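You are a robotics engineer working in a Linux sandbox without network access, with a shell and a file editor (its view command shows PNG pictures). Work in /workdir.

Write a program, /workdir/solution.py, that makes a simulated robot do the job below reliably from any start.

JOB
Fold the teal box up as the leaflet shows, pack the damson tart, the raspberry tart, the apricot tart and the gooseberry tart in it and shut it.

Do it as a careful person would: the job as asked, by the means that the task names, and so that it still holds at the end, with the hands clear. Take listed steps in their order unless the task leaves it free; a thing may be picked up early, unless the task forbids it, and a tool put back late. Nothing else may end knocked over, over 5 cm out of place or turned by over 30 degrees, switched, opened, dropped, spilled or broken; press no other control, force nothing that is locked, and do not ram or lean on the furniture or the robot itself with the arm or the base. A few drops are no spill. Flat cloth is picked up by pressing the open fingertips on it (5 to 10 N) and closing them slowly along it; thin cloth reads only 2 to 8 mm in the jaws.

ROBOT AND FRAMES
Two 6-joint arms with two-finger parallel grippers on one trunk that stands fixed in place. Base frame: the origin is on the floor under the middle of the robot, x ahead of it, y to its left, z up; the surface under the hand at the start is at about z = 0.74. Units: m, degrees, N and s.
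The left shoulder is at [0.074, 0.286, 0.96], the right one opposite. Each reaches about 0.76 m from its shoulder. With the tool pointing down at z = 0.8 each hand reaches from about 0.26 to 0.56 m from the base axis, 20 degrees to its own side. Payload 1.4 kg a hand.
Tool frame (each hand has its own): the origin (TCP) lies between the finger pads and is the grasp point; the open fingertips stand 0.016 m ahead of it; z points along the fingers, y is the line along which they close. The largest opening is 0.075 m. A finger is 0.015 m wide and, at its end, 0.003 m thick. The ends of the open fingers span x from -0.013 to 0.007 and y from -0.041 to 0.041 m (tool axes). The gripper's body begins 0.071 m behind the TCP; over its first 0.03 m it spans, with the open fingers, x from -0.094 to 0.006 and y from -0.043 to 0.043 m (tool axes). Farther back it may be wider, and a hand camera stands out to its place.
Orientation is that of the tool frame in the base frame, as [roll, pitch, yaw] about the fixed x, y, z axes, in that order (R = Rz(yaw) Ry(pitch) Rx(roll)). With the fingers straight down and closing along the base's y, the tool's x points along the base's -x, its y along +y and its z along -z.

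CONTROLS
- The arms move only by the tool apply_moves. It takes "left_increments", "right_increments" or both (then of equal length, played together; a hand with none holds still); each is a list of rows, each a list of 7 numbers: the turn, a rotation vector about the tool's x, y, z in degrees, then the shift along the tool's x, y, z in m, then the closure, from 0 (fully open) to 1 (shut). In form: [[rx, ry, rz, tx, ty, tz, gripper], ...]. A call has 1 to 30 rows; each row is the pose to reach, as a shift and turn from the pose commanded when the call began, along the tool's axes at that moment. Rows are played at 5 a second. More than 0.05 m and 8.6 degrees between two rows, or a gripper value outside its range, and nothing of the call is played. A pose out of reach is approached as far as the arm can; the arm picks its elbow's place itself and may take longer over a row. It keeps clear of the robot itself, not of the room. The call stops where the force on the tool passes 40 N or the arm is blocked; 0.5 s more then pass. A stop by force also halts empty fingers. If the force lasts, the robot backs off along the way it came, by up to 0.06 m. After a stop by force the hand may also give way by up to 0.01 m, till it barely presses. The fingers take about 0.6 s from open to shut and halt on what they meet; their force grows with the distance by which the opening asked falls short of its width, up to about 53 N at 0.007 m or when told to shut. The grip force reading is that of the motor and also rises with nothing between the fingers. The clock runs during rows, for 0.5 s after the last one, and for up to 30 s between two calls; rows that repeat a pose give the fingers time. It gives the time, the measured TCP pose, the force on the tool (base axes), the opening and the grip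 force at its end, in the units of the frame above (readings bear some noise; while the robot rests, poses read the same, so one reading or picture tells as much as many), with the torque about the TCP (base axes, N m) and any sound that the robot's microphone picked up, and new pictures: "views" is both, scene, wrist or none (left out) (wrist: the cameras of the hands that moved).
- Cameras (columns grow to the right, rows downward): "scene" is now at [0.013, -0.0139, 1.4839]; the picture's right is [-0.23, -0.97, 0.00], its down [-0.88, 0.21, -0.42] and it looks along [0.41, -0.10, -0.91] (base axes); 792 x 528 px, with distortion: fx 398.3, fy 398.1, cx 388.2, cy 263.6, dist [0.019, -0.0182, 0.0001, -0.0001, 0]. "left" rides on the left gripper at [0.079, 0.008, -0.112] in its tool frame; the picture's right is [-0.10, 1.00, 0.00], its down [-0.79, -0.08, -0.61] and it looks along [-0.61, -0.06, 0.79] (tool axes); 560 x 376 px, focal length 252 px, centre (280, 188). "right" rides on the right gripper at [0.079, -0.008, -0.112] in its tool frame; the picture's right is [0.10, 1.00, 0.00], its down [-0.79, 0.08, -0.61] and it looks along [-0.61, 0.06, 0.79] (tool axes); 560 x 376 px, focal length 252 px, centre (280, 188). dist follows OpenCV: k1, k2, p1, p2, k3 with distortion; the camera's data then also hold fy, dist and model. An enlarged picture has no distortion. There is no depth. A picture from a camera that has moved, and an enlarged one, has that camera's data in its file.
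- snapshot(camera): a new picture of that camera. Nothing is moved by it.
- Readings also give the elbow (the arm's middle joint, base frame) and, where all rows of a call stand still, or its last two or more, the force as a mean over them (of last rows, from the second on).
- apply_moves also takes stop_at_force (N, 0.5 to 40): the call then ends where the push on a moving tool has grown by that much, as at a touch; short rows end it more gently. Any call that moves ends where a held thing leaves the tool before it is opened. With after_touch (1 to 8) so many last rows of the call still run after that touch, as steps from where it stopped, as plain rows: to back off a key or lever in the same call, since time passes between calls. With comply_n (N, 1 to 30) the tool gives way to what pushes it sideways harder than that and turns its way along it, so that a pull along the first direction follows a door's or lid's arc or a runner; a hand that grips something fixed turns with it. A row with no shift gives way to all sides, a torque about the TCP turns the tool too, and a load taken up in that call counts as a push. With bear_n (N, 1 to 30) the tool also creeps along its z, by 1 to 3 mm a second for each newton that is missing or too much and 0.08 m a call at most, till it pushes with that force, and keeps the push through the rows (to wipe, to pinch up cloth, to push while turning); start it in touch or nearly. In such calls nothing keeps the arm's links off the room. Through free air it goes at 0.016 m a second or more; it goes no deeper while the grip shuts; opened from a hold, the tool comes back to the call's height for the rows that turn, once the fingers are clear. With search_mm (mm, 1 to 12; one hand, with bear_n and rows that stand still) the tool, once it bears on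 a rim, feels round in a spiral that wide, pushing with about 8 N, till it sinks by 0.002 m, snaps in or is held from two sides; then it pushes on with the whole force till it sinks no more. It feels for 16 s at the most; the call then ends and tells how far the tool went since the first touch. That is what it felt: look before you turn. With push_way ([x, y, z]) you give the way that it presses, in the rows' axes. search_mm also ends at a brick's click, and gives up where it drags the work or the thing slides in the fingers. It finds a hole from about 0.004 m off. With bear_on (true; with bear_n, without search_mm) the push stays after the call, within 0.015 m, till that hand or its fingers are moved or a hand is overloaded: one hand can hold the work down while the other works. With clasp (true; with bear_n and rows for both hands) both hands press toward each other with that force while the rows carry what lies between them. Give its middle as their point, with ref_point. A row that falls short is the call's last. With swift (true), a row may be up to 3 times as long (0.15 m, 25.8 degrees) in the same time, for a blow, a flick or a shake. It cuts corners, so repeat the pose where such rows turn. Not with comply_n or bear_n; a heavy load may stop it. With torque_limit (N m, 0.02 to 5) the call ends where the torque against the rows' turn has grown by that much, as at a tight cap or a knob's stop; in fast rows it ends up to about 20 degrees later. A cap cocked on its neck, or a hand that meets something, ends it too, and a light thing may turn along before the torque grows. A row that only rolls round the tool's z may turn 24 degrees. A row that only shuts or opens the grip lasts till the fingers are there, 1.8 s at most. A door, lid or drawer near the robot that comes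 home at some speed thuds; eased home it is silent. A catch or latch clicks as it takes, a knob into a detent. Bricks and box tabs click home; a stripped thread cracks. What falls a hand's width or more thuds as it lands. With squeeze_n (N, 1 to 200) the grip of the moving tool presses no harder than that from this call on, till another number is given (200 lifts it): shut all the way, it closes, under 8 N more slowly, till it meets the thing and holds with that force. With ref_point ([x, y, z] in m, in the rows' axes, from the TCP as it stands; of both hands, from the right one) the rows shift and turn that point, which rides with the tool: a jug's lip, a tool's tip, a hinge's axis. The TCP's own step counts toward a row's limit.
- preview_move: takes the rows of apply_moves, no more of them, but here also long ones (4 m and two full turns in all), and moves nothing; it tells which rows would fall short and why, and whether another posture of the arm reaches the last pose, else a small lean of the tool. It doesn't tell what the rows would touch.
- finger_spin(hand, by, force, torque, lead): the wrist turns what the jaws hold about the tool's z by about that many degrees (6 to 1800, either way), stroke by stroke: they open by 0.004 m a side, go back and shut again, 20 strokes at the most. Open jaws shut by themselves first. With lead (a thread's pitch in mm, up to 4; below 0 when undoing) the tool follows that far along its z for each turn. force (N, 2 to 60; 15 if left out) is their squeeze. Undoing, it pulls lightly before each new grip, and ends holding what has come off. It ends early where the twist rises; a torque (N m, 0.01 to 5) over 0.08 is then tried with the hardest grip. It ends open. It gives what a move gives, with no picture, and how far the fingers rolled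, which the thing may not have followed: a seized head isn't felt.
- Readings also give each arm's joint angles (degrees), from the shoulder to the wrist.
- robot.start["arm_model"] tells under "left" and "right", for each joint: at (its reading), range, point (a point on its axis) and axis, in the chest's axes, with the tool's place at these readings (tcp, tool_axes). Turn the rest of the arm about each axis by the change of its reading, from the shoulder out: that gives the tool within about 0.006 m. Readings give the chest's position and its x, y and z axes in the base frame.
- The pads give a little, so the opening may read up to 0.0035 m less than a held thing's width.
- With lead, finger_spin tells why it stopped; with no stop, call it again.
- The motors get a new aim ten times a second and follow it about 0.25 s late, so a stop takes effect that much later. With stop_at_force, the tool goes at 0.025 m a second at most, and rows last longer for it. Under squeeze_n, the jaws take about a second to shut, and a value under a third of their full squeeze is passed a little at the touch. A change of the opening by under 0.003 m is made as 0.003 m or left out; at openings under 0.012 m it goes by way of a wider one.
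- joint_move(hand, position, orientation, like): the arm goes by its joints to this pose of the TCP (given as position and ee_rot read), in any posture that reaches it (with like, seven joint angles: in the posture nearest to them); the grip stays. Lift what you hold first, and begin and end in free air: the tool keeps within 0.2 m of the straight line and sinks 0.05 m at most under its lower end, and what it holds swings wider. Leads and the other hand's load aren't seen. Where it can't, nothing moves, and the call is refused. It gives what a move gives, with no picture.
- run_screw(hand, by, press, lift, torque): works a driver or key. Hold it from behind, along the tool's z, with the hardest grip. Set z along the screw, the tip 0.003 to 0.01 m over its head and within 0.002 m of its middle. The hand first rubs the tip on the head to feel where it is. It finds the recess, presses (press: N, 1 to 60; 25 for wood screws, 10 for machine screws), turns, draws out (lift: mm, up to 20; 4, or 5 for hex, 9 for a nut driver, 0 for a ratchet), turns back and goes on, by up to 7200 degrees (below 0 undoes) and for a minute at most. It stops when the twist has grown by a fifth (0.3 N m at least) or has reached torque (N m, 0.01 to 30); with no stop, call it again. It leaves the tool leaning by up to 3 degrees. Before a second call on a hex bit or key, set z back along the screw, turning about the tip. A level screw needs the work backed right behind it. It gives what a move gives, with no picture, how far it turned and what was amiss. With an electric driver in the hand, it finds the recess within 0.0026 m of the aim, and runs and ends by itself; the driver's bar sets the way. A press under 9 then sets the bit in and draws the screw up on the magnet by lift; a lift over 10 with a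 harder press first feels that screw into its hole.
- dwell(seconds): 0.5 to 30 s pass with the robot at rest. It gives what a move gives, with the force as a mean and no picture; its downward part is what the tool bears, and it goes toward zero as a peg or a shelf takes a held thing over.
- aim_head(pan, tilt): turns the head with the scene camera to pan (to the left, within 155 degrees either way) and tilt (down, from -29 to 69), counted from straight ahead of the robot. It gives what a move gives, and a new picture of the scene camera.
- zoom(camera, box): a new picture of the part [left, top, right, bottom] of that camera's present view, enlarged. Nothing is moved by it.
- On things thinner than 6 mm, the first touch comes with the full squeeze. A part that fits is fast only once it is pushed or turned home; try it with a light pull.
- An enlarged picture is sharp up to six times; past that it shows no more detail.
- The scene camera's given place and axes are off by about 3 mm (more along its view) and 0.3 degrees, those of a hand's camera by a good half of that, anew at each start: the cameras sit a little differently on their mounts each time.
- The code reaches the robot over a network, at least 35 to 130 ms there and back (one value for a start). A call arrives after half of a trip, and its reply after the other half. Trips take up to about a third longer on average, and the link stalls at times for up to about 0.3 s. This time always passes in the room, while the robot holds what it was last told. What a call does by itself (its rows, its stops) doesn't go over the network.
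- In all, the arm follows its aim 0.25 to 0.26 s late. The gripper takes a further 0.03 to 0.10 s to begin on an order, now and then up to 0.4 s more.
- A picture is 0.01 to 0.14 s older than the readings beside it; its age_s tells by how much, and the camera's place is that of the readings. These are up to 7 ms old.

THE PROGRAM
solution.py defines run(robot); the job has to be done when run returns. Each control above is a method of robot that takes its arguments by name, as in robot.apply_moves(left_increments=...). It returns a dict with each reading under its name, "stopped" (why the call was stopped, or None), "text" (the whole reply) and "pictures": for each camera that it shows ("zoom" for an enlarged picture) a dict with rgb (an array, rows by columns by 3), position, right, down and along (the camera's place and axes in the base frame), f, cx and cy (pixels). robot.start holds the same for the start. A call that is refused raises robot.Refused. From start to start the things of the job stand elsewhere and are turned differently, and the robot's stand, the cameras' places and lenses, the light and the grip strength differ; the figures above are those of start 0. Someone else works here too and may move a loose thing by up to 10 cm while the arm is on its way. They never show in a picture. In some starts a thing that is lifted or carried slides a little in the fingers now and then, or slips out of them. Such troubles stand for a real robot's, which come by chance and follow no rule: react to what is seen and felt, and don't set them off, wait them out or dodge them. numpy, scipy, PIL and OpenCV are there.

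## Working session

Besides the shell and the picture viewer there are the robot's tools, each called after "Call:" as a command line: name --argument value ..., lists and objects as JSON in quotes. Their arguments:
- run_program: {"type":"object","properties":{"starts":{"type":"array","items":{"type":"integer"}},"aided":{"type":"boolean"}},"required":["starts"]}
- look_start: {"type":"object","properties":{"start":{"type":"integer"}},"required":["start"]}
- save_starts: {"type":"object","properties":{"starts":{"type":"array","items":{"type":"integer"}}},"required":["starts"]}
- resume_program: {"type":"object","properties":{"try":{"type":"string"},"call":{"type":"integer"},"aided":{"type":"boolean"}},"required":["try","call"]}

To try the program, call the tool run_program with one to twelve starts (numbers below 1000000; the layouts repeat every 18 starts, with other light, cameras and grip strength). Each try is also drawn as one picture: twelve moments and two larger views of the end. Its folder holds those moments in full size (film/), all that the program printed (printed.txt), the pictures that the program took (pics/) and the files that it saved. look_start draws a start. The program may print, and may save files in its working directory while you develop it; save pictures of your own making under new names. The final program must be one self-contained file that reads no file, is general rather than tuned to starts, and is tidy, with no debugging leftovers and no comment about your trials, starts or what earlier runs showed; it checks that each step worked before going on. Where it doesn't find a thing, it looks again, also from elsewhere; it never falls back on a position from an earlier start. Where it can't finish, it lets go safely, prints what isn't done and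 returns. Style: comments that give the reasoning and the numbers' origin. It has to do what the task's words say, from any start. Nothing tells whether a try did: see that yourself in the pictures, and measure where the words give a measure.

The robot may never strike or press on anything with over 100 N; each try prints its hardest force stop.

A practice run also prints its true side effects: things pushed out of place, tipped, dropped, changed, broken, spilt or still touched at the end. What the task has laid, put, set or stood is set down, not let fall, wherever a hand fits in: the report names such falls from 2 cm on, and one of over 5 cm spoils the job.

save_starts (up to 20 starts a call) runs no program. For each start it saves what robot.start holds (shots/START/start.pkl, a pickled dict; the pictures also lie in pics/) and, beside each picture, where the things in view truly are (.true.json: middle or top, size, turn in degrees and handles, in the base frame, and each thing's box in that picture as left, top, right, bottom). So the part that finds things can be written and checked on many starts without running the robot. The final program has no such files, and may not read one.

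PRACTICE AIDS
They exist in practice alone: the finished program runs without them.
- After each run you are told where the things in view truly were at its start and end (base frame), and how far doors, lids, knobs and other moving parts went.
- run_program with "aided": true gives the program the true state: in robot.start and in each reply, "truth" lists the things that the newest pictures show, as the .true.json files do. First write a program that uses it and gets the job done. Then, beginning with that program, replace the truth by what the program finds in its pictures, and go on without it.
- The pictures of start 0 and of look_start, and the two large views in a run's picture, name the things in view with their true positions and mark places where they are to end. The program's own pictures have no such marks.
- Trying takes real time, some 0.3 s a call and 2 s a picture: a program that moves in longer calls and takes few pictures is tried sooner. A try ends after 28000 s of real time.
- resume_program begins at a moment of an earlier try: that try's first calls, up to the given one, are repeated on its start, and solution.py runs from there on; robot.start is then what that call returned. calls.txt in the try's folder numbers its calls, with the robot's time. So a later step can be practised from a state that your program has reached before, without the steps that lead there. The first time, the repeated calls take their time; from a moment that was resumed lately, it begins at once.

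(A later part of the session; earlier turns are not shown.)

```bash
cd /workdir && cat model.py paths.py
```

```text
# ---------------------------------------------------------------- the box

# The blank's outline, measured in enlarged pictures. Its frame lies on the table under the middle of
# the base: x to the right side, y to the lid. The card is 3 mm thick and folds about its middle.
CARD = 3.0
SIDE_CREASE, SIDE_EDGE = 81.5, 129.4
EAR_CREASE, END_CREASE = 83.2, 86.6
TOP_CREASE, INNER_CREASE, INNER_EDGE = 134.8, 141.4, 186.8
LID_CREASE, FLAP_CREASE, FLAP_EDGE = 135.0, 298.0, 337.0
WING_CREASE, WING_EDGE = 76.8, 117.0
WALL = SIDE_EDGE - SIDE_CREASE
KEPT = 0.58  # a crease that is held for some seconds keeps this share of the farthest that it was bent


def both_halves(half):
    return half + [(-x, y) for x, y in half[::-1]]


def make_panels():
    """name: (the panel that it hangs on, a point of the crease, its axis, the outline anticlockwise)"""
    panels = {"base": (None, None, None, both_halves([(SIDE_CREASE, -END_CREASE), (SIDE_CREASE, END_CREASE)]))}
    panels["front"] = ("base", (0, -END_CREASE), (-1, 0),
                       both_halves([(83, -TOP_CREASE), (83, -92), (SIDE_CREASE, -END_CREASE)]))
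    panels["top"] = ("front", (0, -TOP_CREASE), (-1, 0), both_halves([(79, -INNER_CREASE), (79, -TOP_CREASE)]))
    panels["inner"] = ("top", (0, -INNER_CREASE), (-1, 0), both_halves(
        [(26.5, -INNER_EDGE), (28.5, -189.8), (61, -189.8), (63, -INNER_EDGE), (76, -INNER_EDGE), (79, -INNER_CREASE)]))
    panels["back"] = ("base", (0, END_CREASE), (1, 0), both_halves([(SIDE_CREASE, END_CREASE), (SIDE_CREASE, LID_CREASE)]))
    panels["lid"] = ("back", (0, LID_CREASE), (1, 0), both_halves([(77.7, LID_CREASE), (77.7, FLAP_CREASE)]))
    panels["flap"] = ("lid", (0, FLAP_CREASE), (1, 0), both_halves([(72.1, FLAP_CREASE), (60.6, FLAP_EDGE)]))
    for tag, s in (("R", 1), ("L", -1)):
        def sided(outline):
            return [(s * x, y) for x, y in outline[::s]]

        panels["side" + tag] = ("base", (s * SIDE_CREASE, 0), (0, -s), sided(
            [(SIDE_CREASE, -EAR_CREASE), (SIDE_EDGE, -EAR_CREASE), (SIDE_EDGE, EAR_CREASE), (SIDE_CREASE, EAR_CREASE)]))
        panels["fear" + tag] = ("side" + tag, (0, -EAR_CREASE), (-1, 0), sided(
            [(84.1, -142.7), (117.5, -142.7), (127.5, -122.7), (127.5, -EAR_CREASE), (84.1, -EAR_CREASE)]))
        panels["bear" + tag] = ("side" + tag, (0, EAR_CREASE), (1, 0), sided(
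            [(84.1, EAR_CREASE), (127.5, EAR_CREASE), (127.5, 118.7), (117.5, 138.7), (84.1, 138.7)]))
        panels["wing" + tag] = ("lid", (s * WING_CREASE, 0), (0, -s), sided(
            [(WING_CREASE, 140.4), (85, 142.1), (92.8, 146.8), (101.2, 156.1), (109.5, 168.8), (WING_EDGE, 185),
             (WING_EDGE, 275.4), (WING_CREASE, 290.4)]))
    return panels


PANELS = make_panels()


def panel_frame(name, angles):
    """The way from the flat blank (z = 0 in the card's middle) to the box's frame, for one panel."""
    parent, point, axis, _ = PANELS[name]
    if parent is None:
        return Frame((0, 0, CARD / 2))
    R, crease = turn(vec(*axis, 0) * angles.get(name, 0.0)), vec(*point, 0)
    return panel_frame(parent, angles) * Frame(crease - R @ crease, R)


def panel_frames(angles):
    return {name: panel_frame(name, angles) for name in PANELS}


def crease_frame(name, along=0.0):
    """A frame on a panel's crease, in the flat blank's axes: x away from the panel, y the crease's axis."""
    _, point, axis, _ = PANELS[name]
    y = vec(*axis, 0)
    return Frame(vec(*point, 0) + along * np.abs(y), np.stack([np.cross(y, EZ), y, EZ], 1))


def reach_of(name):
    """How far a panel's outer edge is from its crease."""
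    return -crease_frame(name).local([(x, y, 0) for x, y in PANELS[name][3]])[:, 0].min()


def spread(outline, spacing=7.0):
    """Points along a panel's outline and all over it."""
    corners = np.array(outline, float)
    edges = [a + t * (b - a) for a, b in zip(corners, np.roll(corners, -1, 0))
             for t in np.arange(0, 1, spacing / 1.5 / np.linalg.norm(b - a))]
    low, high = corners.min(0), corners.max(0)
    inside = [(x, y) for x in np.arange(low[0] + 5, high[0], 2 * spacing) for y in np.arange(low[1] + 5, high[1], 2 * spacing)
              if cv2.pointPolygonTest(corners.astype(np.float32), (x, y), False) > 0]
    return np.array([(x, y, 0) for x, y in edges + inside])


SPREAD = {name: spread(panel[3]) for name, panel in PANELS.items()}


def hangs_on(name, other):
    return name is not None and (name == other or hangs_on(PANELS[name][0], other))


def family(name):
    """A panel and all that hangs on it."""
    return [other for other in PANELS if hangs_on(other, name)]


def card_points(angles, without=()):
    """Points all over the box in its own frame, without some panels."""
    return np.vstack([frame(SPREAD[name]) for name, frame in panel_frames(angles).items() if name not in without])


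def rocked(angle, about=END_CREASE):
    """The box's pose, in its own frame, with the front tipped up: about the back wall's crease, or a line beyond."""
    pivot = Frame((0, about, CARD / 2))
    return pivot * Frame(R=turn(-angle * EX)) * pivot.inverse()


TART_WIDTH, TART_HEIGHT, BOARD = 52.0, 18.0, 12.0
TART_SKIN = np.array([(r * cos(a), r * sin(a), z) for r, z in ((26, 18), (26, 8), (13, 18)) for a in range(0, 360, 20)])
# These leave 18 mm between the tarts, and 12 mm to the lid's wings and flap.
SPOTS = [vec(x, y, CARD) for x in (-35, 35) for y in (-35, 35)]


# ---------------------------------------------------------------- paths of the hands, in the box's frame

FRONT_PANELS = ("front", "top", "inner", "fearL", "fearR")
AMPLE = 8.0  # so much room, in mm or in degrees of a joint, is as good as more


class Plan:
    """A path that an arm can follow, in legs of some ways each."""

    def __init__(self, merit, arm, legs):
        self.merit, self.arm, self.legs = merit, arm, legs


class Paths:
    """The paths by which a hand could do one thing, each as (cost, legs), and the panels that it has to touch."""

    def __init__(self, hands, paths, angles, touched):
        self.hands, self.card, self.paths = hands, card_points(angles, touched), []
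        for cost, legs in paths:
            ways = sum(legs, [])
            # The hand keeps the same room to the box wherever that lies.
            room = min(hand_gap(way.tool.local(way.box(self.card)), way.opening).min() for way in ways)
            if room > 0:
                tools = Frame([way.tool.p for way in ways], np.array([way.tool.R for way in ways]))
                self.paths.append((cost + max(5 - room, 0) / 2, tools, legs))

    def best(self, rig, box, things, least, other=None):
        """The plan that best keeps off the joints' stops and all else, if one has the least room."""
        best, cheapest = None, min((path[0] for path in self.paths), default=0)
        hopes = [(min(arm.margin(Way(box * tools)).min(), AMPLE), cost - cheapest, arm, legs)
                 for arm in (rig.left, rig.right) if arm.name in self.hands for cost, tools, legs in self.paths]
        for room, cost, arm, legs in sorted(hopes, key=lambda hope: hope[1] - hope[0]):
            needed = max(least, best.merit + cost + 0.01) if best else least
            for way in sum(legs, []):
                if room >= needed:
                    way = way.on(box)
                    room = min(room, arm.margin(way), rig.clearance(arm, way.tool, way.opening, things, other),
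                               cdist(arm.bulk_at(way.tool)[1], way.box(self.card)).min() - FOREARM_RADIUS)
            if room >= needed:
                best = Plan(room - cost, arm, [[way.on(box) for way in leg] for leg in legs])
        return best


def hold(point, heading, flip, pitch=0.0):
    """A grip on the faces of the card, in the flat blank's axes: where the fingers end and which way they point.

    With pitch the hand leans toward its camera's side, in the card's plane.
    """
    z = vec(cos(heading), sin(heading), 0)
    return placed((*point, 0), axes(z, flip * cross(EZ, z)) @ turn(-pitch * EY), TIP)


def leaning(lean, pitch, flip=1):
    """The fingers close along the box's y; the hand leans to the front by lean, and to its camera's side by pitch."""
    return turn(lean * EX) @ axes(-EZ, -flip * EX) @ turn(-pitch * EY)


def backed_off(way, distance):
    return Way(way.tool + -distance * way.tool.R[:, 2], way.opening, box=way.box)


def over_table(way):
    """Backed off until the fingers' corners are 2 mm over the table, on which a leaning finger would jam."""
    corners = way.tool([TIP + (x, side * (way.opening / 2 + 2.2), 0) for x in (-6, 6) for side in (1, -1)])
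    return backed_off(way, max(2 - corners[:, 2].min(), 0) / max(-way.tool.R[2, 2], 0.3))


def places_on(name):
    """Where along its crease a panel may be taken, each with its cost."""
    middle, span = {"side": (0, 60), "wing": (228, 30), "flap": (0, 40)}[name[:4]]
    return (0, middle), (1, middle - span), (1, middle + span)


def pinching(name, angles):
    """Raise a panel that lies on the table, far enough for a finger to get under it.

    One finger presses on the card inside the crease, the other squeezes the panel's edge, and the hand
    rolls about the first. The forces stay within the hand, so neither the light blank nor the soft arm
    has to take them. The edge creeps off the fingertip within seconds, so it is one quick stroke.
    """
    inset, end, length, parent = 13, 43, reach_of(name), PANELS[name][0]
    first = -atan2(CARD + 0.3, inset + length)  # rolled back at first, so that the outer finger reaches the table
    press, push = 29, 6  # at a friction of 0.6 the inner finger then bears a squeeze of 17 N

    def chord(angle):
        """From the inner fingertip to the lower corner of the edge: how far out and how far up."""
        return inset + length * cos(angle) + CARD / 2 * sin(angle), length * sin(angle) - CARD / 2 * (1 + cos(angle))

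    out, up = chord(max(angles[name], 0))
    on_pad = max(up * cos(first) - out * sin(first), 0)
    stroke = []
    for out, up in map(chord, np.linspace(max(angles[name], 0), end, 9)):
        width = np.sqrt(out ** 2 + up ** 2 - on_pad ** 2)
        stroke.append((atan2(up, out) - atan2(on_pad, width), width))
    (_, width), (last, narrow) = stroke[0], stroke[-1]
    wide = min(width + 12, FULL_OPENING)

    def path(along, finger):
        crease = panel_frame(parent, angles) * crease_frame(name, along)

        def way(roll, width, opening, press=0.0, push=0.0, lift=0.0):
            at = fingertip(finger, width)
            R = turn(roll * EY) @ axes(-EZ, finger * EY)
            return Way(crease * placed((inset, 0, CARD / 2 + lift), R, at), opening, crease.R @ vec(push, 0, -press), at)

        spread = first * width / wide, wide, wide
        return ([way(*spread, lift=12)], [way(*spread, lift=-1), way(*spread, press)],
                [way(first, width, width - 2, press, push)], [way(roll, w, w, press, push) for roll, w in stroke[1:]],
                [way(last, narrow + 14, narrow + 14, 8)],
                [way(last, narrow + 14, narrow + 14, lift=-1), way(last / 2, narrow + 14, narrow + 14, lift=45)])

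    return Paths(("left",), [(cost, path(along, finger)) for cost, along in places_on(name) for finger in (1, -1)],
                 angles, family(name) + [parent])


def edge_grips(name, angles):
    """Grips (cost, hold, angle) over a panel's outer edge. The panel comes to that angle as the fingers close."""
    start, length, grips = angles[name], reach_of(name), []
    aloft = PANELS[name][0] == "lid"
    choice = (0, 10, 20) if name == "flap" else (25, 40, 55, 62, 70, 80) if aloft else (55, 62, 70, 80)
    for angle in sorted({max(start, angle) for angle in choice}):
        if angle - start > 56:  # with a friction of 0.6 the fingers would squeeze the panel out
            continue
        depth = 20 if aloft else min(25, (length * sin(start) - 3) / sin(angle))
        for cost, along in places_on(name):
            crease = crease_frame(name, along)
            grips += [(cost + (angle - start) / 12 + abs(pitch) / 12,
                       hold(crease((depth - length, 0, 0))[:2], crease.yaw, flip, pitch), angle)
                      for flip in (1, -1) for pitch in ((-35, -20, 0, 20, 35) if aloft else (0, 25))]
    return grips


def ear_grips(name, angles):
    """Grips on an ear from above. The fingers widen to one side, and have to stay clear of the side wall."""
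    across, along, grips = (1 if name[-1] == "R" else -1), (1 if name[0] == "b" else -1), []
    for flip in (1, -1):
        outward = hold((0, 0), 90 + 90 * across, flip).R[1, 0] * along < 0
        point = (across * (SIDE_EDGE - 24), along * (EAR_CREASE + (28 if outward else 42)))
        grips += [((not outward) + pitch / 8, hold(point, 90 + 90 * across, flip, pitch), angles[name])
                  for pitch in ((0, 15) if outward else (0,))]
    return grips


def handling(name, angles, grip, angle, out, back):
    """Take a panel by its faces, bring it through two legs of (its angle, the box's pose, press) and let it go."""
    def panel(angle):
        return panel_frame(name, {**angles, name: angle})

    def way(angle, box=Frame(), press=0.0):
        return Way(box * panel(angle) * grip, 0, -press * EZ, box=box)

    # The panel lies aslant between the open fingers, its edge on the outer pad.
    crease = crease_frame(name)
    edge = crease((-reach_of(name), crease.local(grip(TIP))[1], 0))
    depth = min(np.linalg.norm(edge - grip(TIP)), 30)
    opening = depth * abs(np.tan(np.radians(angle - angles[name]))) + 24
    shift = panel(angles[name])(edge) - panel(angle)(edge) + panel(angle).R[:, 2] * (opening / 2 - 12)
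    around, last = Way(way(angle).tool + shift, opening), way(*back[-1])
    return ([backed_off(around, depth + 15)], [over_table(Way(around.tool, opening - less)) for less in (0, 18)],
            [way(*point) for point in out], [way(*point) for point in back],
            [backed_off(Way(last.tool, 42, box=last.box), depth + 15)])


def bending(name, angles, press=5.0):
    """Turn a panel about its crease, while the table keeps the rest from turning.

    It springs back by four tenths, so it goes as far as its neighbours allow. A lid that stands up is laid on
    the table meanwhile, by rocking the box.
    """
    # A side that lies low gives too short a grip for the whole way, so it is first brought half up.
    end = {"side": 134 if angles[name] > 28 else 90, "fear": 150, "bear": 150, "wing": 148, "flap": 148}[name[:4]]
    rest = max(angles[name], KEPT * end)
    rock = angles["back"] + angles["lid"] if PANELS[name][0] == "lid" else 0

    def path(grip, angle):
        upright, first = max(angle, 80), 0 if rock else press / 2
        out = [(angle, Frame(), first), (upright, Frame(), first)]
        out += [(upright, rocked(t * rock), t * press / 3) for t in (0.25, 0.5, 0.75, 1) if rock]
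        out += [(a, rocked(rock), press) for a in np.linspace(upright, end, 7)[1:]]
        back = [(a, rocked(rock)) for a in np.linspace(end, rest, 5)[1:]] + [(rest, rocked(t * rock)) for t in (0.67, 0.33, 0) if rock]
        return handling(name, angles, grip, angle, out, back)

    grips = ear_grips(name, angles) if "ear" in name else edge_grips(name, angles)
    return Paths(("left",), [(cost, path(grip, angle)) for cost, grip, angle in grips], angles, family(name))


def by_the_front(angles, hands, height, out, back):
    """Grip the double wall from above, down to a height, and bring the box through two legs of (pose, press)."""
    def path(grip):
        def leg(points):
            return [Way(box * grip, 0, -press * EZ, box=box) for box, press in points]

        last = back[-1][0]
        return [Way(grip + 45 * EZ, 36)], [Way(grip, 36)], leg(out), leg(back), [Way(last * grip + 45 * EZ, 36, box=last)]

    return Paths(hands, [(abs(along) / 20 + abs(pitch) / 12, path(placed((along, 3.3 - END_CREASE, height), leaning(0, pitch, flip), TIP)))
                         for along in (-30, 0, 30) for flip in (1, -1) for pitch in (-30, -15, 0, 15, 30, 45)], angles, FRONT_PANELS)


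def carrying(angles, poses):
    """Slide the box through some poses: by its double wall, or else by the side that stands higher."""
    if angles["front"] > 80:
        return by_the_front(angles, ("left", "right"), TART_HEIGHT + 11, [(box, 0) for box in poses], [(poses[-1], 0)])
    name = "sideR" if angles["sideR"] > angles["sideL"] + 20 else "sideL"

    def path(grip, angle):
        press = (angle - angles[name]) / 20  # against the crease's spring
        return handling(name, angles, grip, angle, [(angle, box, press) for box in poses], [(angle, poses[-1], press)])

    return Paths(("left",), [(cost, path(grip, angle)) for cost, grip, angle in edge_grips(name, angles)], angles, family(name))


def dragging(angles, poses):
    """Slide the flat blank under the shut fingertips, which hold on it better than it does on the table."""
    def path(x, heading, pitch):
        corner = lowest_corner(pitch)

        def way(box, lift, press=0.0):
            return Way(box * placed((x, 30, CARD + lift), turn(heading * EZ) @ leaning(0, pitch), corner), 0, -press * EZ, corner, box)

        return [way(poses[0], 25)], [way(box, 0, 8) for box in poses], [way(poses[-1], 25)]

    return Paths(("left", "right"), [(pitch / 12 - x / 40, path(x, heading, pitch)) for x in (0, -55)
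                                     for heading in (-45, 0, 45) for pitch in (0, 15, 30)], angles, PANELS.keys() - {"flap"})


def tipping(angles):
    """Stand the tray on the back wall and set it down again: the table does the bending, and the lid comes up."""
    rocks = np.linspace(0, 82, 13)
    return by_the_front(angles, ("left",), 17, [(rocked(a), 1 + a / 12) for a in rocks],
                        [(rocked(a), max(a - 35, 0) / 6) for a in rocks[-2::-1]])


def holding(angles):
    """Grip a side near its back end, and tip the blank about its far end so that a finger fits under the near one."""
    tipped = rocked(6.5, FLAP_EDGE)

    def path(name, flip, pitch):
        crease = crease_frame(name, 60)
        grip = hold(crease((25 - WALL, 0, 0))[:2], crease.yaw, flip * crease.R[0, 0], flip * pitch)
        at, upright = panel_frame(name, angles) * grip, panel_frame(name, {name: 90}) * grip
        return [Way(at + 45 * EZ, 30)], [Way(at, 30)], [Way(tipped * upright, 0, box=tipped)], [Way(upright, 0, -5 * EZ)]

    # The hand leans to the back, out of the other one's way.
    return Paths(("left",), [(cost + (name == "sideR"), path(name, flip, pitch)) for name in ("sideL", "sideR")
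                             for cost, flip, pitch in ((0, 1, 35), (0, -1, 20), (1, 1, 20), (1, -1, 5))], angles, ["sideL", "sideR"])


def rolling(angles):
    """Lift the front wall against the ears, wipe the inner wall over them, and squeeze it to the front wall.

    The front wall has to stand upright before the inner wall meets the ears, or it drags them along.
    """
    def path(x, pitch):
        def way(y, z, lean, opening, push=0.0, press=0.0):
            at = fingertip(1, opening)
            return Way(placed((x, y, z), leaning(lean, pitch), at), opening, (0, push, -press), at)

        return ([way(-205, 48, 40, 0)], [way(-200, 18, 40, 0), way(-164, 16, 40, 0)], [way(*point) for point in (
            (-164, 50, 40, 0, 0, -1), (-148, 70, 40, 0, 1, -1), (-120, 76, 40, 0, 2), (-90, 80, 35, 45, 3),
            (-70, 79, 35, 45, 4, 2), (-55, 69, 35, 45, 4, 4), (-46, 50, 17, 45, 3, 5), (-44, 33, 0, 45, 2, 5),
            (-50, 17, 0, 38, 1, 3), (-60, 5, 0, 28, 0, 1), (-74, 5, 0, 14))], [way(-61, 68, 0, 40)])

    return Paths(("right",), [(pitch / 10 - x / 15, path(x, pitch)) for x in (0, -20) for pitch in (0, 15, 25, 35, 42)],
                 angles, FRONT_PANELS + ("base",))


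def pressing(angles, force, hands, leans):
    """The shut fingertips bear on the top of the double wall, lying across it so as not to miss it.

    They touch before they press: the aim for a force lies to the side, too, where the hand leans.
    """
    def path(lean, pitch, quarter):
        corner = lowest_corner(-lean * quarter)

        def way(z, press=0.0):
            return Way(placed((0, 3.5 - END_CREASE, z), leaning(lean, pitch) @ turn(quarter * EZ), corner), 0, -press * EZ, corner)

        return [way(80)], [way(56), way(49), way(49), way(51, force)]

    return Paths(hands, [(2 * rank + pitch / 12, path(lean, pitch, quarter)) for rank, lean in enumerate(leans)
                         for pitch in (0, 15, 30) for quarter in (-90, 90)], angles, FRONT_PANELS)


def guarding(angles):
    """The fingers straddle the double wall: they keep the box from sliding, and the lid's flap slides down the inner one.

    The flap's edge would else land on the wall. The hand has to lean by 30 degrees to be out of its sweep.
    """
    def path(lean, pitch):
        def way(z, opening):
            return Way(placed((0, 5.5 - END_CREASE, z), leaning(lean, pitch), TIP), opening)

        return [way(80, 42)], [way(37, 42), way(37, 42), way(36, 16 / cos(lean))], [backed_off(way(36, 21), 50)]

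    return Paths(("right",), [((lean - 30) / 5 + pitch / 12, path(lean, pitch)) for lean in (30, 35) for pitch in (0, 15, 30)],
                 angles, FRONT_PANELS)


def closing(angles):
    """A finger pushes the lid over from behind. The back wall's crease is the softer, so that wall comes up first."""
    first = angles["back"], angles["lid"]

    def path(flip, pitch):
        def way(back, lid, along, lean, up=0.0, off=0.0, press=0.0):
            at = lowest_corner(pitch * (not up)) + (0, -flip * (2.2 + up / 6), -up)
            lid = panel_frame("lid", {"back": max(back, first[0]), "lid": max(lid, first[1])})
            return Way(placed(lid((0, LID_CREASE + along, -CARD / 2 - off)), leaning(-lean, pitch, flip), at), 0, -press * EZ, at)

        if sum(first) < 60:  # a low lid is lifted on the finger's back
            up = [way(*first, 195, 50, 20, 10), way(*first, 166, 50, 20), way(55, 3, 164, 50, 20), way(75, 6, 164, 45, 20),
                  way(88, 8, 140, 38), way(90, 18, 130, 25), way(90, 32, 118, 12), way(90, 45, 106, 5), way(90, 55, 98, 0)]
        else:  # one that has been bent before is pushed low down, to bring the back wall up first all the same
            up = [way(*first, 90, 42, off=20), way(*first, 90, 42), way(70, 30, 60, 35), way(90, 45, 50, 15), way(90, 58, 70, 0)]
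        return (up[:1], up[1:] + [way(90, 65, 90, 0)], [way(90, 73, 85, 0), way(90, 78, 85, 0), way(90, 80, 85, 0, press=2)],
                [way(90, 82, 85, 0, press=3)], [way(90, 89, 100, 0, press=3), way(90, 89, 120, 0, press=10)],
                [way(90, 89, 120, 0, off=4), way(90, 89, 120, 0, off=50)])

    return Paths(("left",), [(abs(pitch) / 12, path(flip, pitch)) for flip in (1, -1) for pitch in (0, 15, 30, -15)],
                 angles, family("back"))


def tart_grip(place, heading, pitch):
    """The pads are on the tart's middle, and the fingers' lowest corner is 4 mm over its underside."""
    return placed(place + (4 + 7 * cos(pitch) + 6 * sin(pitch)) * EZ, turn(heading * EZ) @ leaning(0, pitch), (0, 0, 9))


class Packing:
    """The paths by which some tarts, given by their places, could be carried into the box one after the other."""

    NARROW = TART_WIDTH + 10  # the opening between the walls and the other tarts

    def __init__(self, tarts, packed, angles):
        self.tarts, self.card = tarts, np.vstack([card_points(angles)] + [TART_SKIN + place for place in packed])
        self.spots = [spot for spot in SPOTS if all(np.linalg.norm(spot - place) > TART_WIDTH + 2 for place in packed)]

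    def best(self, rig, box, things, least, other=None):
        """The plan for the first tart, if all have one. The spots that are hardest to reach are filled first."""
        card, spots, plans = box(self.card), [tuple(box(spot)) for spot in self.spots], []

        def around(place):
            return np.vstack([card, things[(things[:, 2] > place[2] + 2) & (np.hypot(*(things - place)[:, :2].T) > 30)]])

        @functools.cache
        def grip(arm, pitch, place):
            """The best (room, heading, opening) at a place."""
            points, found = around(place), []
            opening = self.NARROW if np.abs(box.local(place)).max() < END_CREASE else FULL_OPENING
            for heading in sorted(range(-120, 121, 15), key=abs):
                tools, room = [tart_grip(place + rise * EZ, heading - 15 * arm.side, pitch) for rise in (0, 20, 45, 65)], AMPLE
                for tool in tools[::-1]:
                    if room >= least:
                        room = min(room, arm.margin(Way(tool)))
                        room = min(room, rig.clearance(arm, tool, opening, points) + 2) if room >= least else room
                if room >= least:
                    found.append((room - abs(heading) / 60, heading - 15 * arm.side, opening))
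                if found and max(found)[0] > AMPLE - abs(heading) / 60 - 1:
                    break
            return max(found, default=None)

        def carry(arm, pitch, start, spot):
            (_, first, opening), (_, last, _) = grip(arm, pitch, tuple(start)), grip(arm, pitch, spot)

            def way(place, t, opening=0.0):
                return Way(tart_grip(place, first + t * (last - first), pitch), opening)

            # No higher than the other tarts and the walls ask for, so that a slip would be a short fall.
            ways = []
            for t in np.linspace(0, 1, 13):
                place = start + t * (spot - start)
                near = np.abs(box.local(place)[:2]).max() < 175
                ways.append(way(vec(*place[:2], TABLE + (WALL + 13 if near else BOARD + TART_HEIGHT + 10)), t))
            points = around(start)
            if all(arm.margin(way) > least / 2 and rig.clearance(arm, way.tool, TART_WIDTH, points) > least for way in ways):
                return ([way(start + 45 * EZ, 0, opening)], [way(start, 0, opening)], ways, [way(spot - EZ / 2, 1)],
                        [way(spot + 65 * EZ, 1, self.NARROW)])

        for start in self.tarts:
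            options = []
            for arm, pitch in itertools.product((rig.right, rig.left), (0, 12, 24, 36, 44)):
                pick = grip(arm, pitch, tuple(start))
                for spot in spots if pick else ():
                    if put := grip(arm, pitch, spot):
                        merit = min(pick[0], put[0]) - pitch / 8
                        options.append((merit + np.linalg.norm(spot - arm.foot((60, 300 * arm.side, TABLE))) / 8, merit, arm, pitch, spot))
            for _, merit, arm, pitch, spot in sorted(options, key=lambda option: -option[0]):
                if legs := carry(arm, pitch, start, spot):
                    plans.append(Plan(merit, arm, legs))
                    spots.remove(spot)
                    break
            else:
                return None
        return Plan(min(plan.merit for plan in plans), plans[0].arm, plans[0].legs)
```

```bash
cd /workdir && cat steps.py main.py
```

```text
# ---------------------------------------------------------------- the job

# Where the box best lies for each part of the job, as (x, y, yaw): from charts of the arms' reach.
WALLS, BACK, NEAR_WING, PACKING = (360, 240, 10), (345, 200, 12), (420, 220, 30), (420, 140, 15)
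DETOURS = sorted(itertools.product(range(-90, 91, 10), range(-80, 201, 20), range(-40, 41, 5)),
                 key=lambda detour: np.linalg.norm(vec(*detour) / (15, 30, 8)))
PARKED = vec(-72, 10, 80, 75, 90, 0)  # out to the side, where the head sees past the arm
GAZES = ((10, 60), (30, 56), (-15, 56))
SIGN_HEIGHT = 290.0
LOCKED = {"sideL": 89.0, "sideR": 89.0, "fearL": 90.0, "fearR": 90.0, "front": 90.0, "top": 86.0, "inner": 93.0}


def along(outline, spacing):
    return np.vstack([np.linspace(a, b, int(np.linalg.norm(b - a) / spacing) + 2) for a, b in zip(outline, np.roll(outline, -1, 0))])


def within(outline, place):
    return cv2.pointPolygonTest(np.float32(outline[:, :2]), tuple(map(float, place[:2])), False) > 0


def onward(arm, ways):
    """A path from that point on at which the hand is."""
    return ways[np.argmin([np.linalg.norm(difference(way.tool, arm.tool)) for way in ways]):]


def merit(plans):
    return min(plan.merit for plan in plans) if plans else -np.inf


class Job:
    def __init__(self, robot):
        self.rig, self.troubles = Rig(robot), (Failed, robot.Refused)
        self.left, self.right, self.head = self.rig.left, self.rig.right, Head(self.rig)
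        self.box, self.angles, self.guesses = None, dict.fromkeys(PANELS, 0.0), []
        self.table, self.boards, self.signs, self.tarts = None, [], [], {}
        self.map, self.things = None, np.zeros((0, 3))

    # ------------------------------------------------------------ looking

    def look(self):
        """Find the box, its panels' angles and what stands round it anew, with the arms out of the way."""
        self.park(self.left)
        self.park(self.right)
        for attempt, gaze in enumerate(GAZES[:1] + GAZES):
            self.head.aim(gaze)
            wide = self.head.view()
            self.map = TableMap(wide)
            if found := self.map.find_box(self.angles, None if attempt else self.box):
                view = self.head.view(np.vstack([self.map.teal_patch(), found(card_points(self.angles))]))
                score, box, angles = max((sight_box(view, box, self.angles, self.guesses) for box in (self.box, found) if box),
                                         key=lambda seen: seen[0])
                if score > (0.55 if attempt else 0.75):  # a right fit finds nine tenths of the borders, a wrong one a third
                    self.box, self.angles, self.guesses = box, {**angles, **(LOCKED if angles["front"] > 80 else {})}, []
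                    self.table, self.boards, self.signs = self.map.survey(box, angles, self.table)
                    self.tarts = {name: place for name in FILLINGS if (place := self.find_tart(wide, name)) is not None}
                    return self.take_stock()
            self.guesses = self.guesses or [{name: a} for name in PANELS if self.angles[name] > 5 for a in range(0, 121, 4)]
        raise Failed("the box is not to be seen")

    def find_tart(self, view, name, near=None):
        """A tart's place, in the box, on the board or on the table; None if the picture doesn't show it."""
        place = vec(430, 0, TABLE + BOARD) if near is None else near
        for reach, cell in ((480, 2.0) if near is None else (30, 1.0), (12, 0.7)):
            place, score = find_tart(view, name, place, reach, cell)
            inside = np.abs(self.box.local(place)[:2]).max() < SIDE_CREASE
            place[2] = TABLE + (CARD if inside else BOARD if any(within(board, place) for board in self.boards) else 0)
        return place if score > 0.33 else None

    def hand_picture(self, arm):
        self.rig.wait(0.5)  # the picture is older than the readings
        return self.rig.zoom(arm.name, (0, 0), self.rig.robot.start["pictures"][arm.name]["rgb"].shape[1::-1])

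    def hand_view(self, arm):
        picture = self.hand_picture(arm)
        return View(picture, arm.tool * arm.mount)

    def seek(self, name):
        """Look from several sides, with the hands' cameras, for a tart that the head doesn't see."""
        for arm in (self.right, self.left):
            for tool in self.viewpoints(arm, 5):
                if name not in self.tarts:
                    self.go(arm, Way(tool, FULL_OPENING))
                    if (place := self.find_tart(self.hand_view(arm), name)) is not None:
                        self.tarts[name] = place
            self.park(arm)
        if name not in self.tarts:
            raise Failed("the %s tart is not to be seen" % name)

    def box_moved(self):
        return TableMap(self.head.view(self.box(card_points(self.angles)), 60)).astray(self.box, self.angles, self.map) > 500

    def take_stock(self):
        """Points on all that stands round the box. A sign is taken for a wall on its foot, though it leans back."""
        things = [TART_SKIN + place for name, place in self.tarts.items() if not self.is_packed(name)]
        things += [along(board, 8) + BOARD * EZ for board in self.boards]
        things += [along(sign, 20) + height * EZ for sign in self.signs for height in np.arange(0, SIGN_HEIGHT, 20)]
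        things = np.vstack(things + [np.zeros((0, 3))])
        self.things = things[things[:, 0] < 760]

    def is_packed(self, name):
        """Whether a tart stands in one quarter of the box, clear of where the wings and the flap will come down."""
        return name in self.tarts and np.abs(self.box.local(self.tarts[name]) - SPOTS).max(1).min() < 12

    def expect(self, **angles):
        """Note the angle at which a panel should come to rest. The next look searches all others as well."""
        self.angles.update(angles)
        self.guesses += [{name: a} for name in angles for a in range(0, 125, 2)]

    def viewpoints(self, arm, count):
        """Poses from which a hand sees the blank, chosen to tell the most about the arm's errors."""
        random, points, found = np.random.default_rng(0), self.obstacles(), []
        for _ in range(4000):
            # The camera sees best 22 degrees off the tool's axis, just past the fingertips.
            target, distance = self.box((0, random.uniform(-90, 150), 0)), random.uniform(230, 400)
            R = turn((*random.normal(0, 28, 2), 0)) @ turn(random.uniform(-120, 120) * EZ) @ axes(-EZ, -EX)
            tool = placed(target, R, vec(79, 0, -112) + distance * vec(-0.37, 0, 0.93))
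            if (len(found) < 250 and R[2, 0] * 0.37 - R[2, 2] * 0.93 > 0.6 and tool(TIP)[2] > TABLE + 70
                    and arm.margin(Way(tool)) > 6 and self.rig.clearance(arm, tool, FULL_OPENING, points) > 50):
                q = arm.joints(Way(tool))
                # A turn of each joint, and a shift of the foot, move the tool so.
                slopes = np.c_[np.stack([difference(arm.pose(q + change), tool) for change in np.eye(6)], 1), np.eye(6, 3)]
                slopes /= VIEW_NOISE[:, None] * (distance / 250) ** 2
                found.append((q, slopes.T @ slopes))
        certainty, chosen = np.diag(ERROR_SPREAD[:9] ** -2.0), []
        while found and len(chosen) < count:
            q, gain = found.pop(int(np.argmax([np.linalg.slogdet(certainty + gain)[1] for _, gain in found])))
            certainty = certainty + gain
            chosen.append(q)
        tour = [arm.q]
        while chosen:
            tour.append(chosen.pop(int(np.argmin([np.abs(q - tour[-1]).max() for q in chosen]))))
        return [arm.pose(q) for q in tour[1:]]

    def calibrate(self, arm):
        """Learn where a hand truly is, from its own camera's views of the flat blank."""
        box, shots = self.box, []
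        for tool in self.viewpoints(arm, 12):
            self.go(arm, Way(tool, FULL_OPENING))
            picture = self.hand_picture(arm)
            shots.append((arm.q, picture))
        self.look()
        if len(shots) < 8 or np.abs(difference(self.box, box)).max() > 2:
            raise Failed("the blank was moved meanwhile")
        arm.calibrated = fit_arm(arm, shots, box) >= 0.7 * len(shots)
        if not arm.calibrated:
            arm.correct(USUAL_ERROR)
        arm.take(self.rig.reply)
        arm.settle()
        self.rig.sync(arm)

    # ------------------------------------------------------------ getting about

    def obstacles(self):
        return np.vstack([self.things, self.box(card_points(self.angles))]) if self.box else self.things

    def go(self, arm, way):
        arm.parked = False
        self.rig.travel(arm, way.tool, way.opening, self.obstacles())

    def park(self, arm):
        if not arm.parked:
            self.go(arm, Way(arm.pose(PARKED), arm.way.opening))
            self.rig.sync(arm)
            arm.parked = True

    def approach(self, plan):
        """Go to where a path begins, and see that nobody has moved the box meanwhile. Gives the arm and the other legs."""
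        self.go(plan.arm, plan.legs[0][0])
        if self.box_moved():
            raise Failed("the box has been moved")
        return plan.arm, *plan.legs[1:]

    def reach(self, arm, ways, **options):
        """A leg on which the hand should meet nothing hard."""
        if self.rig.move(arm, ways, **options):
            raise Failed("the %s hand met something" % arm.name)

    def withdraw(self):
        """Ease off, let go and draw each hand back along its fingers."""
        for arm in (self.right, self.left):
            if arm.tool(TIP)[2] < TABLE + 200 and not arm.parked:
                tool, opening = arm.tool, min(arm.opening + 16, FULL_OPENING)
                self.rig.move(arm, [Way(tool)])
                self.rig.jaws(arm, opening)
                self.rig.move(arm, [way for back in (20, 45) if arm.margin(way := backed_off(Way(tool, opening), back)) > -1], step=12)

    def until(self, what, done, act, *details, tries=6):
        """Act until a new look shows the thing done."""
        for _ in range(tries):
            if done():
                return
            try:
                act(*details)
            except self.troubles as trouble:
                print("%s: %s" % (what, trouble))
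                self.withdraw()
            self.look()
        if not done():
            raise Failed(what)

    # ------------------------------------------------------------ placing the box

    def choose(self, box, lots, least):
        """A plan from each lot of paths, for the box at a place. A second hand keeps clear of where the first one ends."""
        plans, other = [], None
        for lot in lots:
            plans.append(lot.best(self.rig, box, self.things, least, other))
            if not plans[-1]:
                return None
            other = plans[-1].arm.bulk_at(plans[-1].legs[-1][-1].tool)
        return plans

    def free_room(self):
        """A function that tells how far the box at a place, with its lid laid down, is from all else."""
        card = card_points({**self.angles, "back": 0, "lid": 0})
        things = cKDTree(np.vstack([self.things[:, :2], (9000, 0)]))
        return lambda box: things.query(box(card)[:, :2], distance_upper_bound=50)[0].min()

    def place_for(self, station, lots):
        """The best of the free places near a station from which the paths can be followed, and its merit."""
        room, found = self.free_room(), []
        # The table has to bear the base, and the lid once its turn has come, and the head has to see them.
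        borne = vec(*((x, y, 0) for x in (-75, 75) for y in (-75, FLAP_CREASE if self.angles["front"] > 80 else 75)))
        for detour in DETOURS:
            x, y, yaw = vec(*station) + detour
            box = level(x, y, TABLE, yaw)
            if box(borne)[:, 0].min() > max(self.table[0][0] + 5, STAND) and room(box) > 15 and (plans := self.choose(box, lots, 3)):
                found.append((merit(plans) - np.linalg.norm(vec(*detour) / (30, 60, 16)), merit(plans), box))
            if len(found) == 5:
                break
        return max(found, key=lambda entry: entry[0], default=(0, -np.inf, None))[:0:-1]

    def arrange(self, station, *lots, content=5.0):
        """Plans for some lots of paths. The box stays where it is, unless it would lie much better near the station."""
        for shifts in range(4):
            here = self.choose(self.box, lots, 1)
            if merit(here) >= content - 3 * shifts:
                return here
            goal, there = self.place_for(station, lots)
            if merit(here) >= there - 2 - 2 * shifts:
                break
            self.shift(goal)
            self.look()
        if here := self.choose(self.box, lots, 0):
            return here
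        raise Failed("there is no place where the hands can get at the box")

    def shift(self, goal):
        """Slide the box toward a place, round what is in the way, as far as one grip reaches."""
        room, routes = self.free_room(), []
        middle = self.box.toward(goal, 0.5)
        for via in (middle, Frame(self.box.p, goal.R), Frame(goal.p, self.box.R), middle + 50 * EY, middle + -40 * EX):
            route = [a.toward(b, t) for a, b in ((self.box, via), (via, goal)) for t in np.linspace(0.2, 1, 5)]
            routes.append((min(*map(room, route), 12), route))
        spare, route = max(routes, key=lambda entry: entry[0])
        flat = max(self.angles["sideL"], self.angles["sideR"]) < 12
        for count in (10, 7, 5, 3) if spare > min(room(self.box), 6) - 2 else ():
            poses = [Frame()] + [self.box.inverse() * pose for pose in route[:count]]
            if plan := (dragging if flat else carrying)(self.angles, poses).best(self.rig, self.box, self.things, 1):
                (self.drag if flat else self.handle)(plan)
                self.box = route[count - 1]
                if not flat and self.angles["front"] < 80:
                    self.guesses = [{name: a} for name in ("sideL", "sideR") for a in range(0, 125, 2)]
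                return
        raise Failed("the box can't be brought to a better place")

    def drag(self, plan):
        arm, slide, away = self.approach(plan)
        self.reach(arm, slide[:1], step=8, squeeze_n=15)
        self.rig.move(arm, slide[1:], step=12)
        self.rig.move(arm, away)

    def handle(self, plan, seconds=0, squeeze=30):
        """Grip the card, go out along a path, stay there while the crease takes a set, come back and let go."""
        arm, around, out, back, away = self.approach(plan)
        self.reach(arm, around, step=10, squeeze_n=squeeze)
        self.rig.jaws(arm, 0, rows=1)
        self.rig.move(arm, out[:1], step=4, holding=True)  # the jaws are slow to follow a panel that turns in them
        if self.rig.move(arm, out[1:], step=18, holding=True):
            back = onward(arm, back)
        elif seconds:
            self.rig.wait(seconds)
        self.rig.move(arm, back, holding=True)
        self.rig.jaws(arm, away[0].opening, rows=2)
        self.rig.move(arm, away)

    # ------------------------------------------------------------ folding

    def pinch(self, name):
        # The flat blank can be dragged but not turned, and only roughly, so it stays wherever the hand can get at it.
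        flat = max(self.angles["sideL"], self.angles["sideR"]) < 12
        station = (400, max(self.box.p[1], 180), self.box.yaw) if flat else WALLS
        plan, = self.arrange(station, pinching(name, self.angles), content=2 if flat else 5)
        rig, (arm, press, touch, stroke, release, away) = self.rig, self.approach(plan)
        self.expect(**{name: 16.0})
        self.reach(arm, press, step=5, squeeze_n=17)
        rig.move(arm, touch * 2, step=8)
        rig.jaws(arm, 0, rows=1)
        rig.move(arm, [Way(way.tool, 0, way.force, way.at) for way in stroke + stroke[-1:]])
        arm.way.opening = stroke[-1].opening
        rig.move(arm, release * 2, step=10)
        rig.move(arm, away, step=15)

    def bend(self, name, station, steadied=False):
        """Bend a panel; the right hand may steady the box meanwhile, where the table alone would let it turn."""
        lots = [pressing(self.angles, 6, ("right",), (25, 15)), bending(name, self.angles, 0)] if steadied else [bending(name, self.angles)]
        plans = self.arrange(station, *lots, content=5 if self.angles["sideL"] > 60 else -3)
        if steadied:
            self.press(plans[0])
        try:
            self.handle(plans[-1], 7)
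        finally:
            self.expect(**{name: 82.0})
        if steadied:
            self.ease_off(plans[0])

    def press(self, plan):
        arm, down = self.approach(plan)
        self.rig.move(arm, down + down[-1:], step=6, squeeze_n=15)
        if arm.tool(TIP)[2] < TABLE + WALL - 5:
            raise Failed("the fingers slid off the wall")

    def ease_off(self, plan):
        self.rig.move(plan.arm, plan.legs[1][1::-1] + plan.legs[0], step=8)

    def raise_side(self, name):
        if self.angles[name] < 13:
            self.pinch(name)
        else:
            self.bend(name, WALLS)

    def roll_front(self):
        holder, roller = self.arrange(WALLS, holding(self.angles), rolling(self.angles))
        rig, (left, around, tipped, upright) = self.rig, self.approach(holder)
        self.reach(left, around, step=10, squeeze_n=30)
        rig.jaws(left, 0, rows=1)
        rig.move(left, upright + tipped, step=8)
        right, (hover, under, roll, away) = roller.arm, roller.legs
        self.go(right, hover[0])
        self.reach(right, under, step=10, squeeze_n=30)
        before = {name: self.angles[name] for name in LOCKED}
        # Unless the tabs hold it, the wall springs back to 70 degrees or less.
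        self.guesses = [LOCKED] + [{**before, "front": front, "top": top, "inner": inner} for front in range(0, 71, 5)
                                   for top, inner in ((0, 0), (20, 10), (45, 25), (50, 42), (60, 38), (55, 55))]
        self.angles.update(LOCKED)
        rig.move(left, upright, step=8)
        for way in roll:
            rig.move(right, [way], step=10)
        rig.jaws(right, 0)
        rig.jaws(right, 40)
        rig.move(right, away)
        rig.move(left, [Way(upright[0].tool, 0)])
        rig.jaws(left, 30)
        rig.move(left, [Way(upright[0].tool + 45 * EZ)])

    def lock_front(self):
        """Roll the front wall over the ears; once it stays there, press its tabs home."""
        if self.angles["front"] < 80:
            return self.roll_front()
        plan, = self.arrange(WALLS, pressing(self.angles, 28, ("left",), (0,)), content=0)
        self.press(plan)
        self.ease_off(plan)

    def raise_back(self):
        plan, = self.arrange(BACK, tipping(self.angles))
        try:
            self.handle(plan, 7, squeeze=40)
        finally:
            self.expect(back=32.0)

    # ------------------------------------------------------------ packing and shutting

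    def pack(self):
        """Carry the first tart that isn't in its place yet."""
        rig, waiting = self.rig, [name for name in FILLINGS if not self.is_packed(name)]
        if waiting[0] not in self.tarts:
            self.seek(waiting[0])
        places = [self.tarts[name] for name in waiting if name in self.tarts]
        packed = [self.box.local(place) for name, place in self.tarts.items() if name not in waiting]
        plan, = self.arrange(PACKING, Packing(places, packed, self.angles), content=-2)
        arm, (hover, down, carry, put, away) = plan.arm, plan.legs
        self.go(arm, hover[0])
        place = self.find_tart(self.hand_view(arm), waiting[0], places[0])
        if place is None or np.linalg.norm(place - places[0]) > 12:
            raise Failed("the %s tart has been moved" % waiting[0])
        pick = Way(down[0].tool + (place - places[0]))
        # Pastry keeps a dent from 7 N on. The jaws come near first, since they close slowly under so small a force.
        self.reach(arm, [pick] * 2, step=10, squeeze_n=3)
        rig.jaws(arm, TART_WIDTH + 8, rows=1)
        rig.jaws(arm, 0, rows=1)
        if not TART_WIDTH - 12 < arm.opening < TART_WIDTH + 2:
            raise Failed("the %s tart isn't between the fingers" % waiting[0])
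        if rig.move(arm, carry, step=20, holding=True) or self.box_moved():
            rig.move(arm, onward(arm, carry[::-1]), step=20, holding=True)
            put, away = [pick], hover
        rig.move(arm, put * 2, step=8, holding=True)
        rig.jaws(arm, away[0].opening)
        rig.move(arm, away, step=12)

    def shut(self):
        guard, closer = self.arrange(PACKING, guarding(self.angles), closing(self.angles), content=2)
        rig, (right, down, out) = self.rig, self.approach(guard)
        self.reach(right, down + down[-1:], step=8, squeeze_n=8)
        if right.tool(TIP)[2] > down[-1].tool(TIP)[2] + 6:
            raise Failed("the fingers didn't get down over the front wall")
        left, (hover, over, tuck, hold, home, away) = closer.arm, closer.legs
        self.go(left, hover[0])
        self.angles.update(back=90.0, lid=90.0)
        self.guesses = [{"back": back, "lid": lid} for back in range(26, 91, 8) for lid in range(-2, 95, 3)]
        for leg in (over, tuck):
            rig.move(left, leg + leg[-1:], step=12)
            # The lid's spring keeps the finger 3 mm high. If it is much higher, card stands on card and mustn't be forced.
            if left.tool(TIP)[2] > leg[-1].tool(TIP)[2] + 7:
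                rig.move(left, onward(left, over[:-6:-1]), step=12)
                raise Failed("the lid caught on a wall")
        rig.move(left, hold)
        rig.move(right, out, step=10)
        rig.move(left, home + home[-1:], step=8)
        rig.move(left, away, step=8)

    # ------------------------------------------------------------ the leaflet's steps

    def steps(self):
        """Each as (what is to be done, whether it is, how, details)."""
        def stands(name, least):
            return lambda: self.angles[name] > least

        steps = [("learning the %s arm" % arm.name, lambda arm=arm: arm.calibrated, self.calibrate, arm) for arm in (self.left, self.right)]
        steps += [("raising the sides", stands(name, 72), self.raise_side, name) for name in ("sideL", "sideR")]
        steps += [("turning the front ears in", stands(name, 74), self.bend, name, WALLS) for name in ("fearL", "fearR")]
        steps += [("rolling the front wall over", lambda: self.rig.clicks and self.angles["front"] > 80, self.lock_front)]
        steps += [("turning the back ears in", stands(name, 76), self.bend, name, WALLS, True) for name in ("bearR", "bearL")]
        steps += [("loosening the wings", stands(name, 12), self.pinch, name) for name in ("wingL", "wingR")]
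        steps += [("raising the back wall", stands("back", 24), self.raise_back)]
        steps += [("folding the wings and the flap", stands(name, 79), self.bend, name, station)
                  for name, station in (("wingR", BACK), ("wingL", NEAR_WING), ("flap", PACKING))]
        steps += [("packing the %s tart" % name, lambda count=count: all(map(self.is_packed, list(FILLINGS)[:count])), self.pack)
                  for count, name in enumerate(FILLINGS, 1)]
        return steps + [("shutting the lid", lambda: self.angles["back"] + self.angles["lid"] > 176, self.shut)]

    def begin(self):
        self.look()
        self.box = self.head.level(self.box)
        self.look()


def run(robot):
    job = Job(robot)
    steps = job.steps()
    try:
        job.begin()
        while steps:
            job.until(*steps[0])
            steps.pop(0)
    except job.troubles as trouble:
        print("Gave up (%s). Not done: %s." % (trouble, ", ".join(dict.fromkeys(step[0] for step in steps))))
        with contextlib.suppress(*job.troubles):
            job.withdraw()
```

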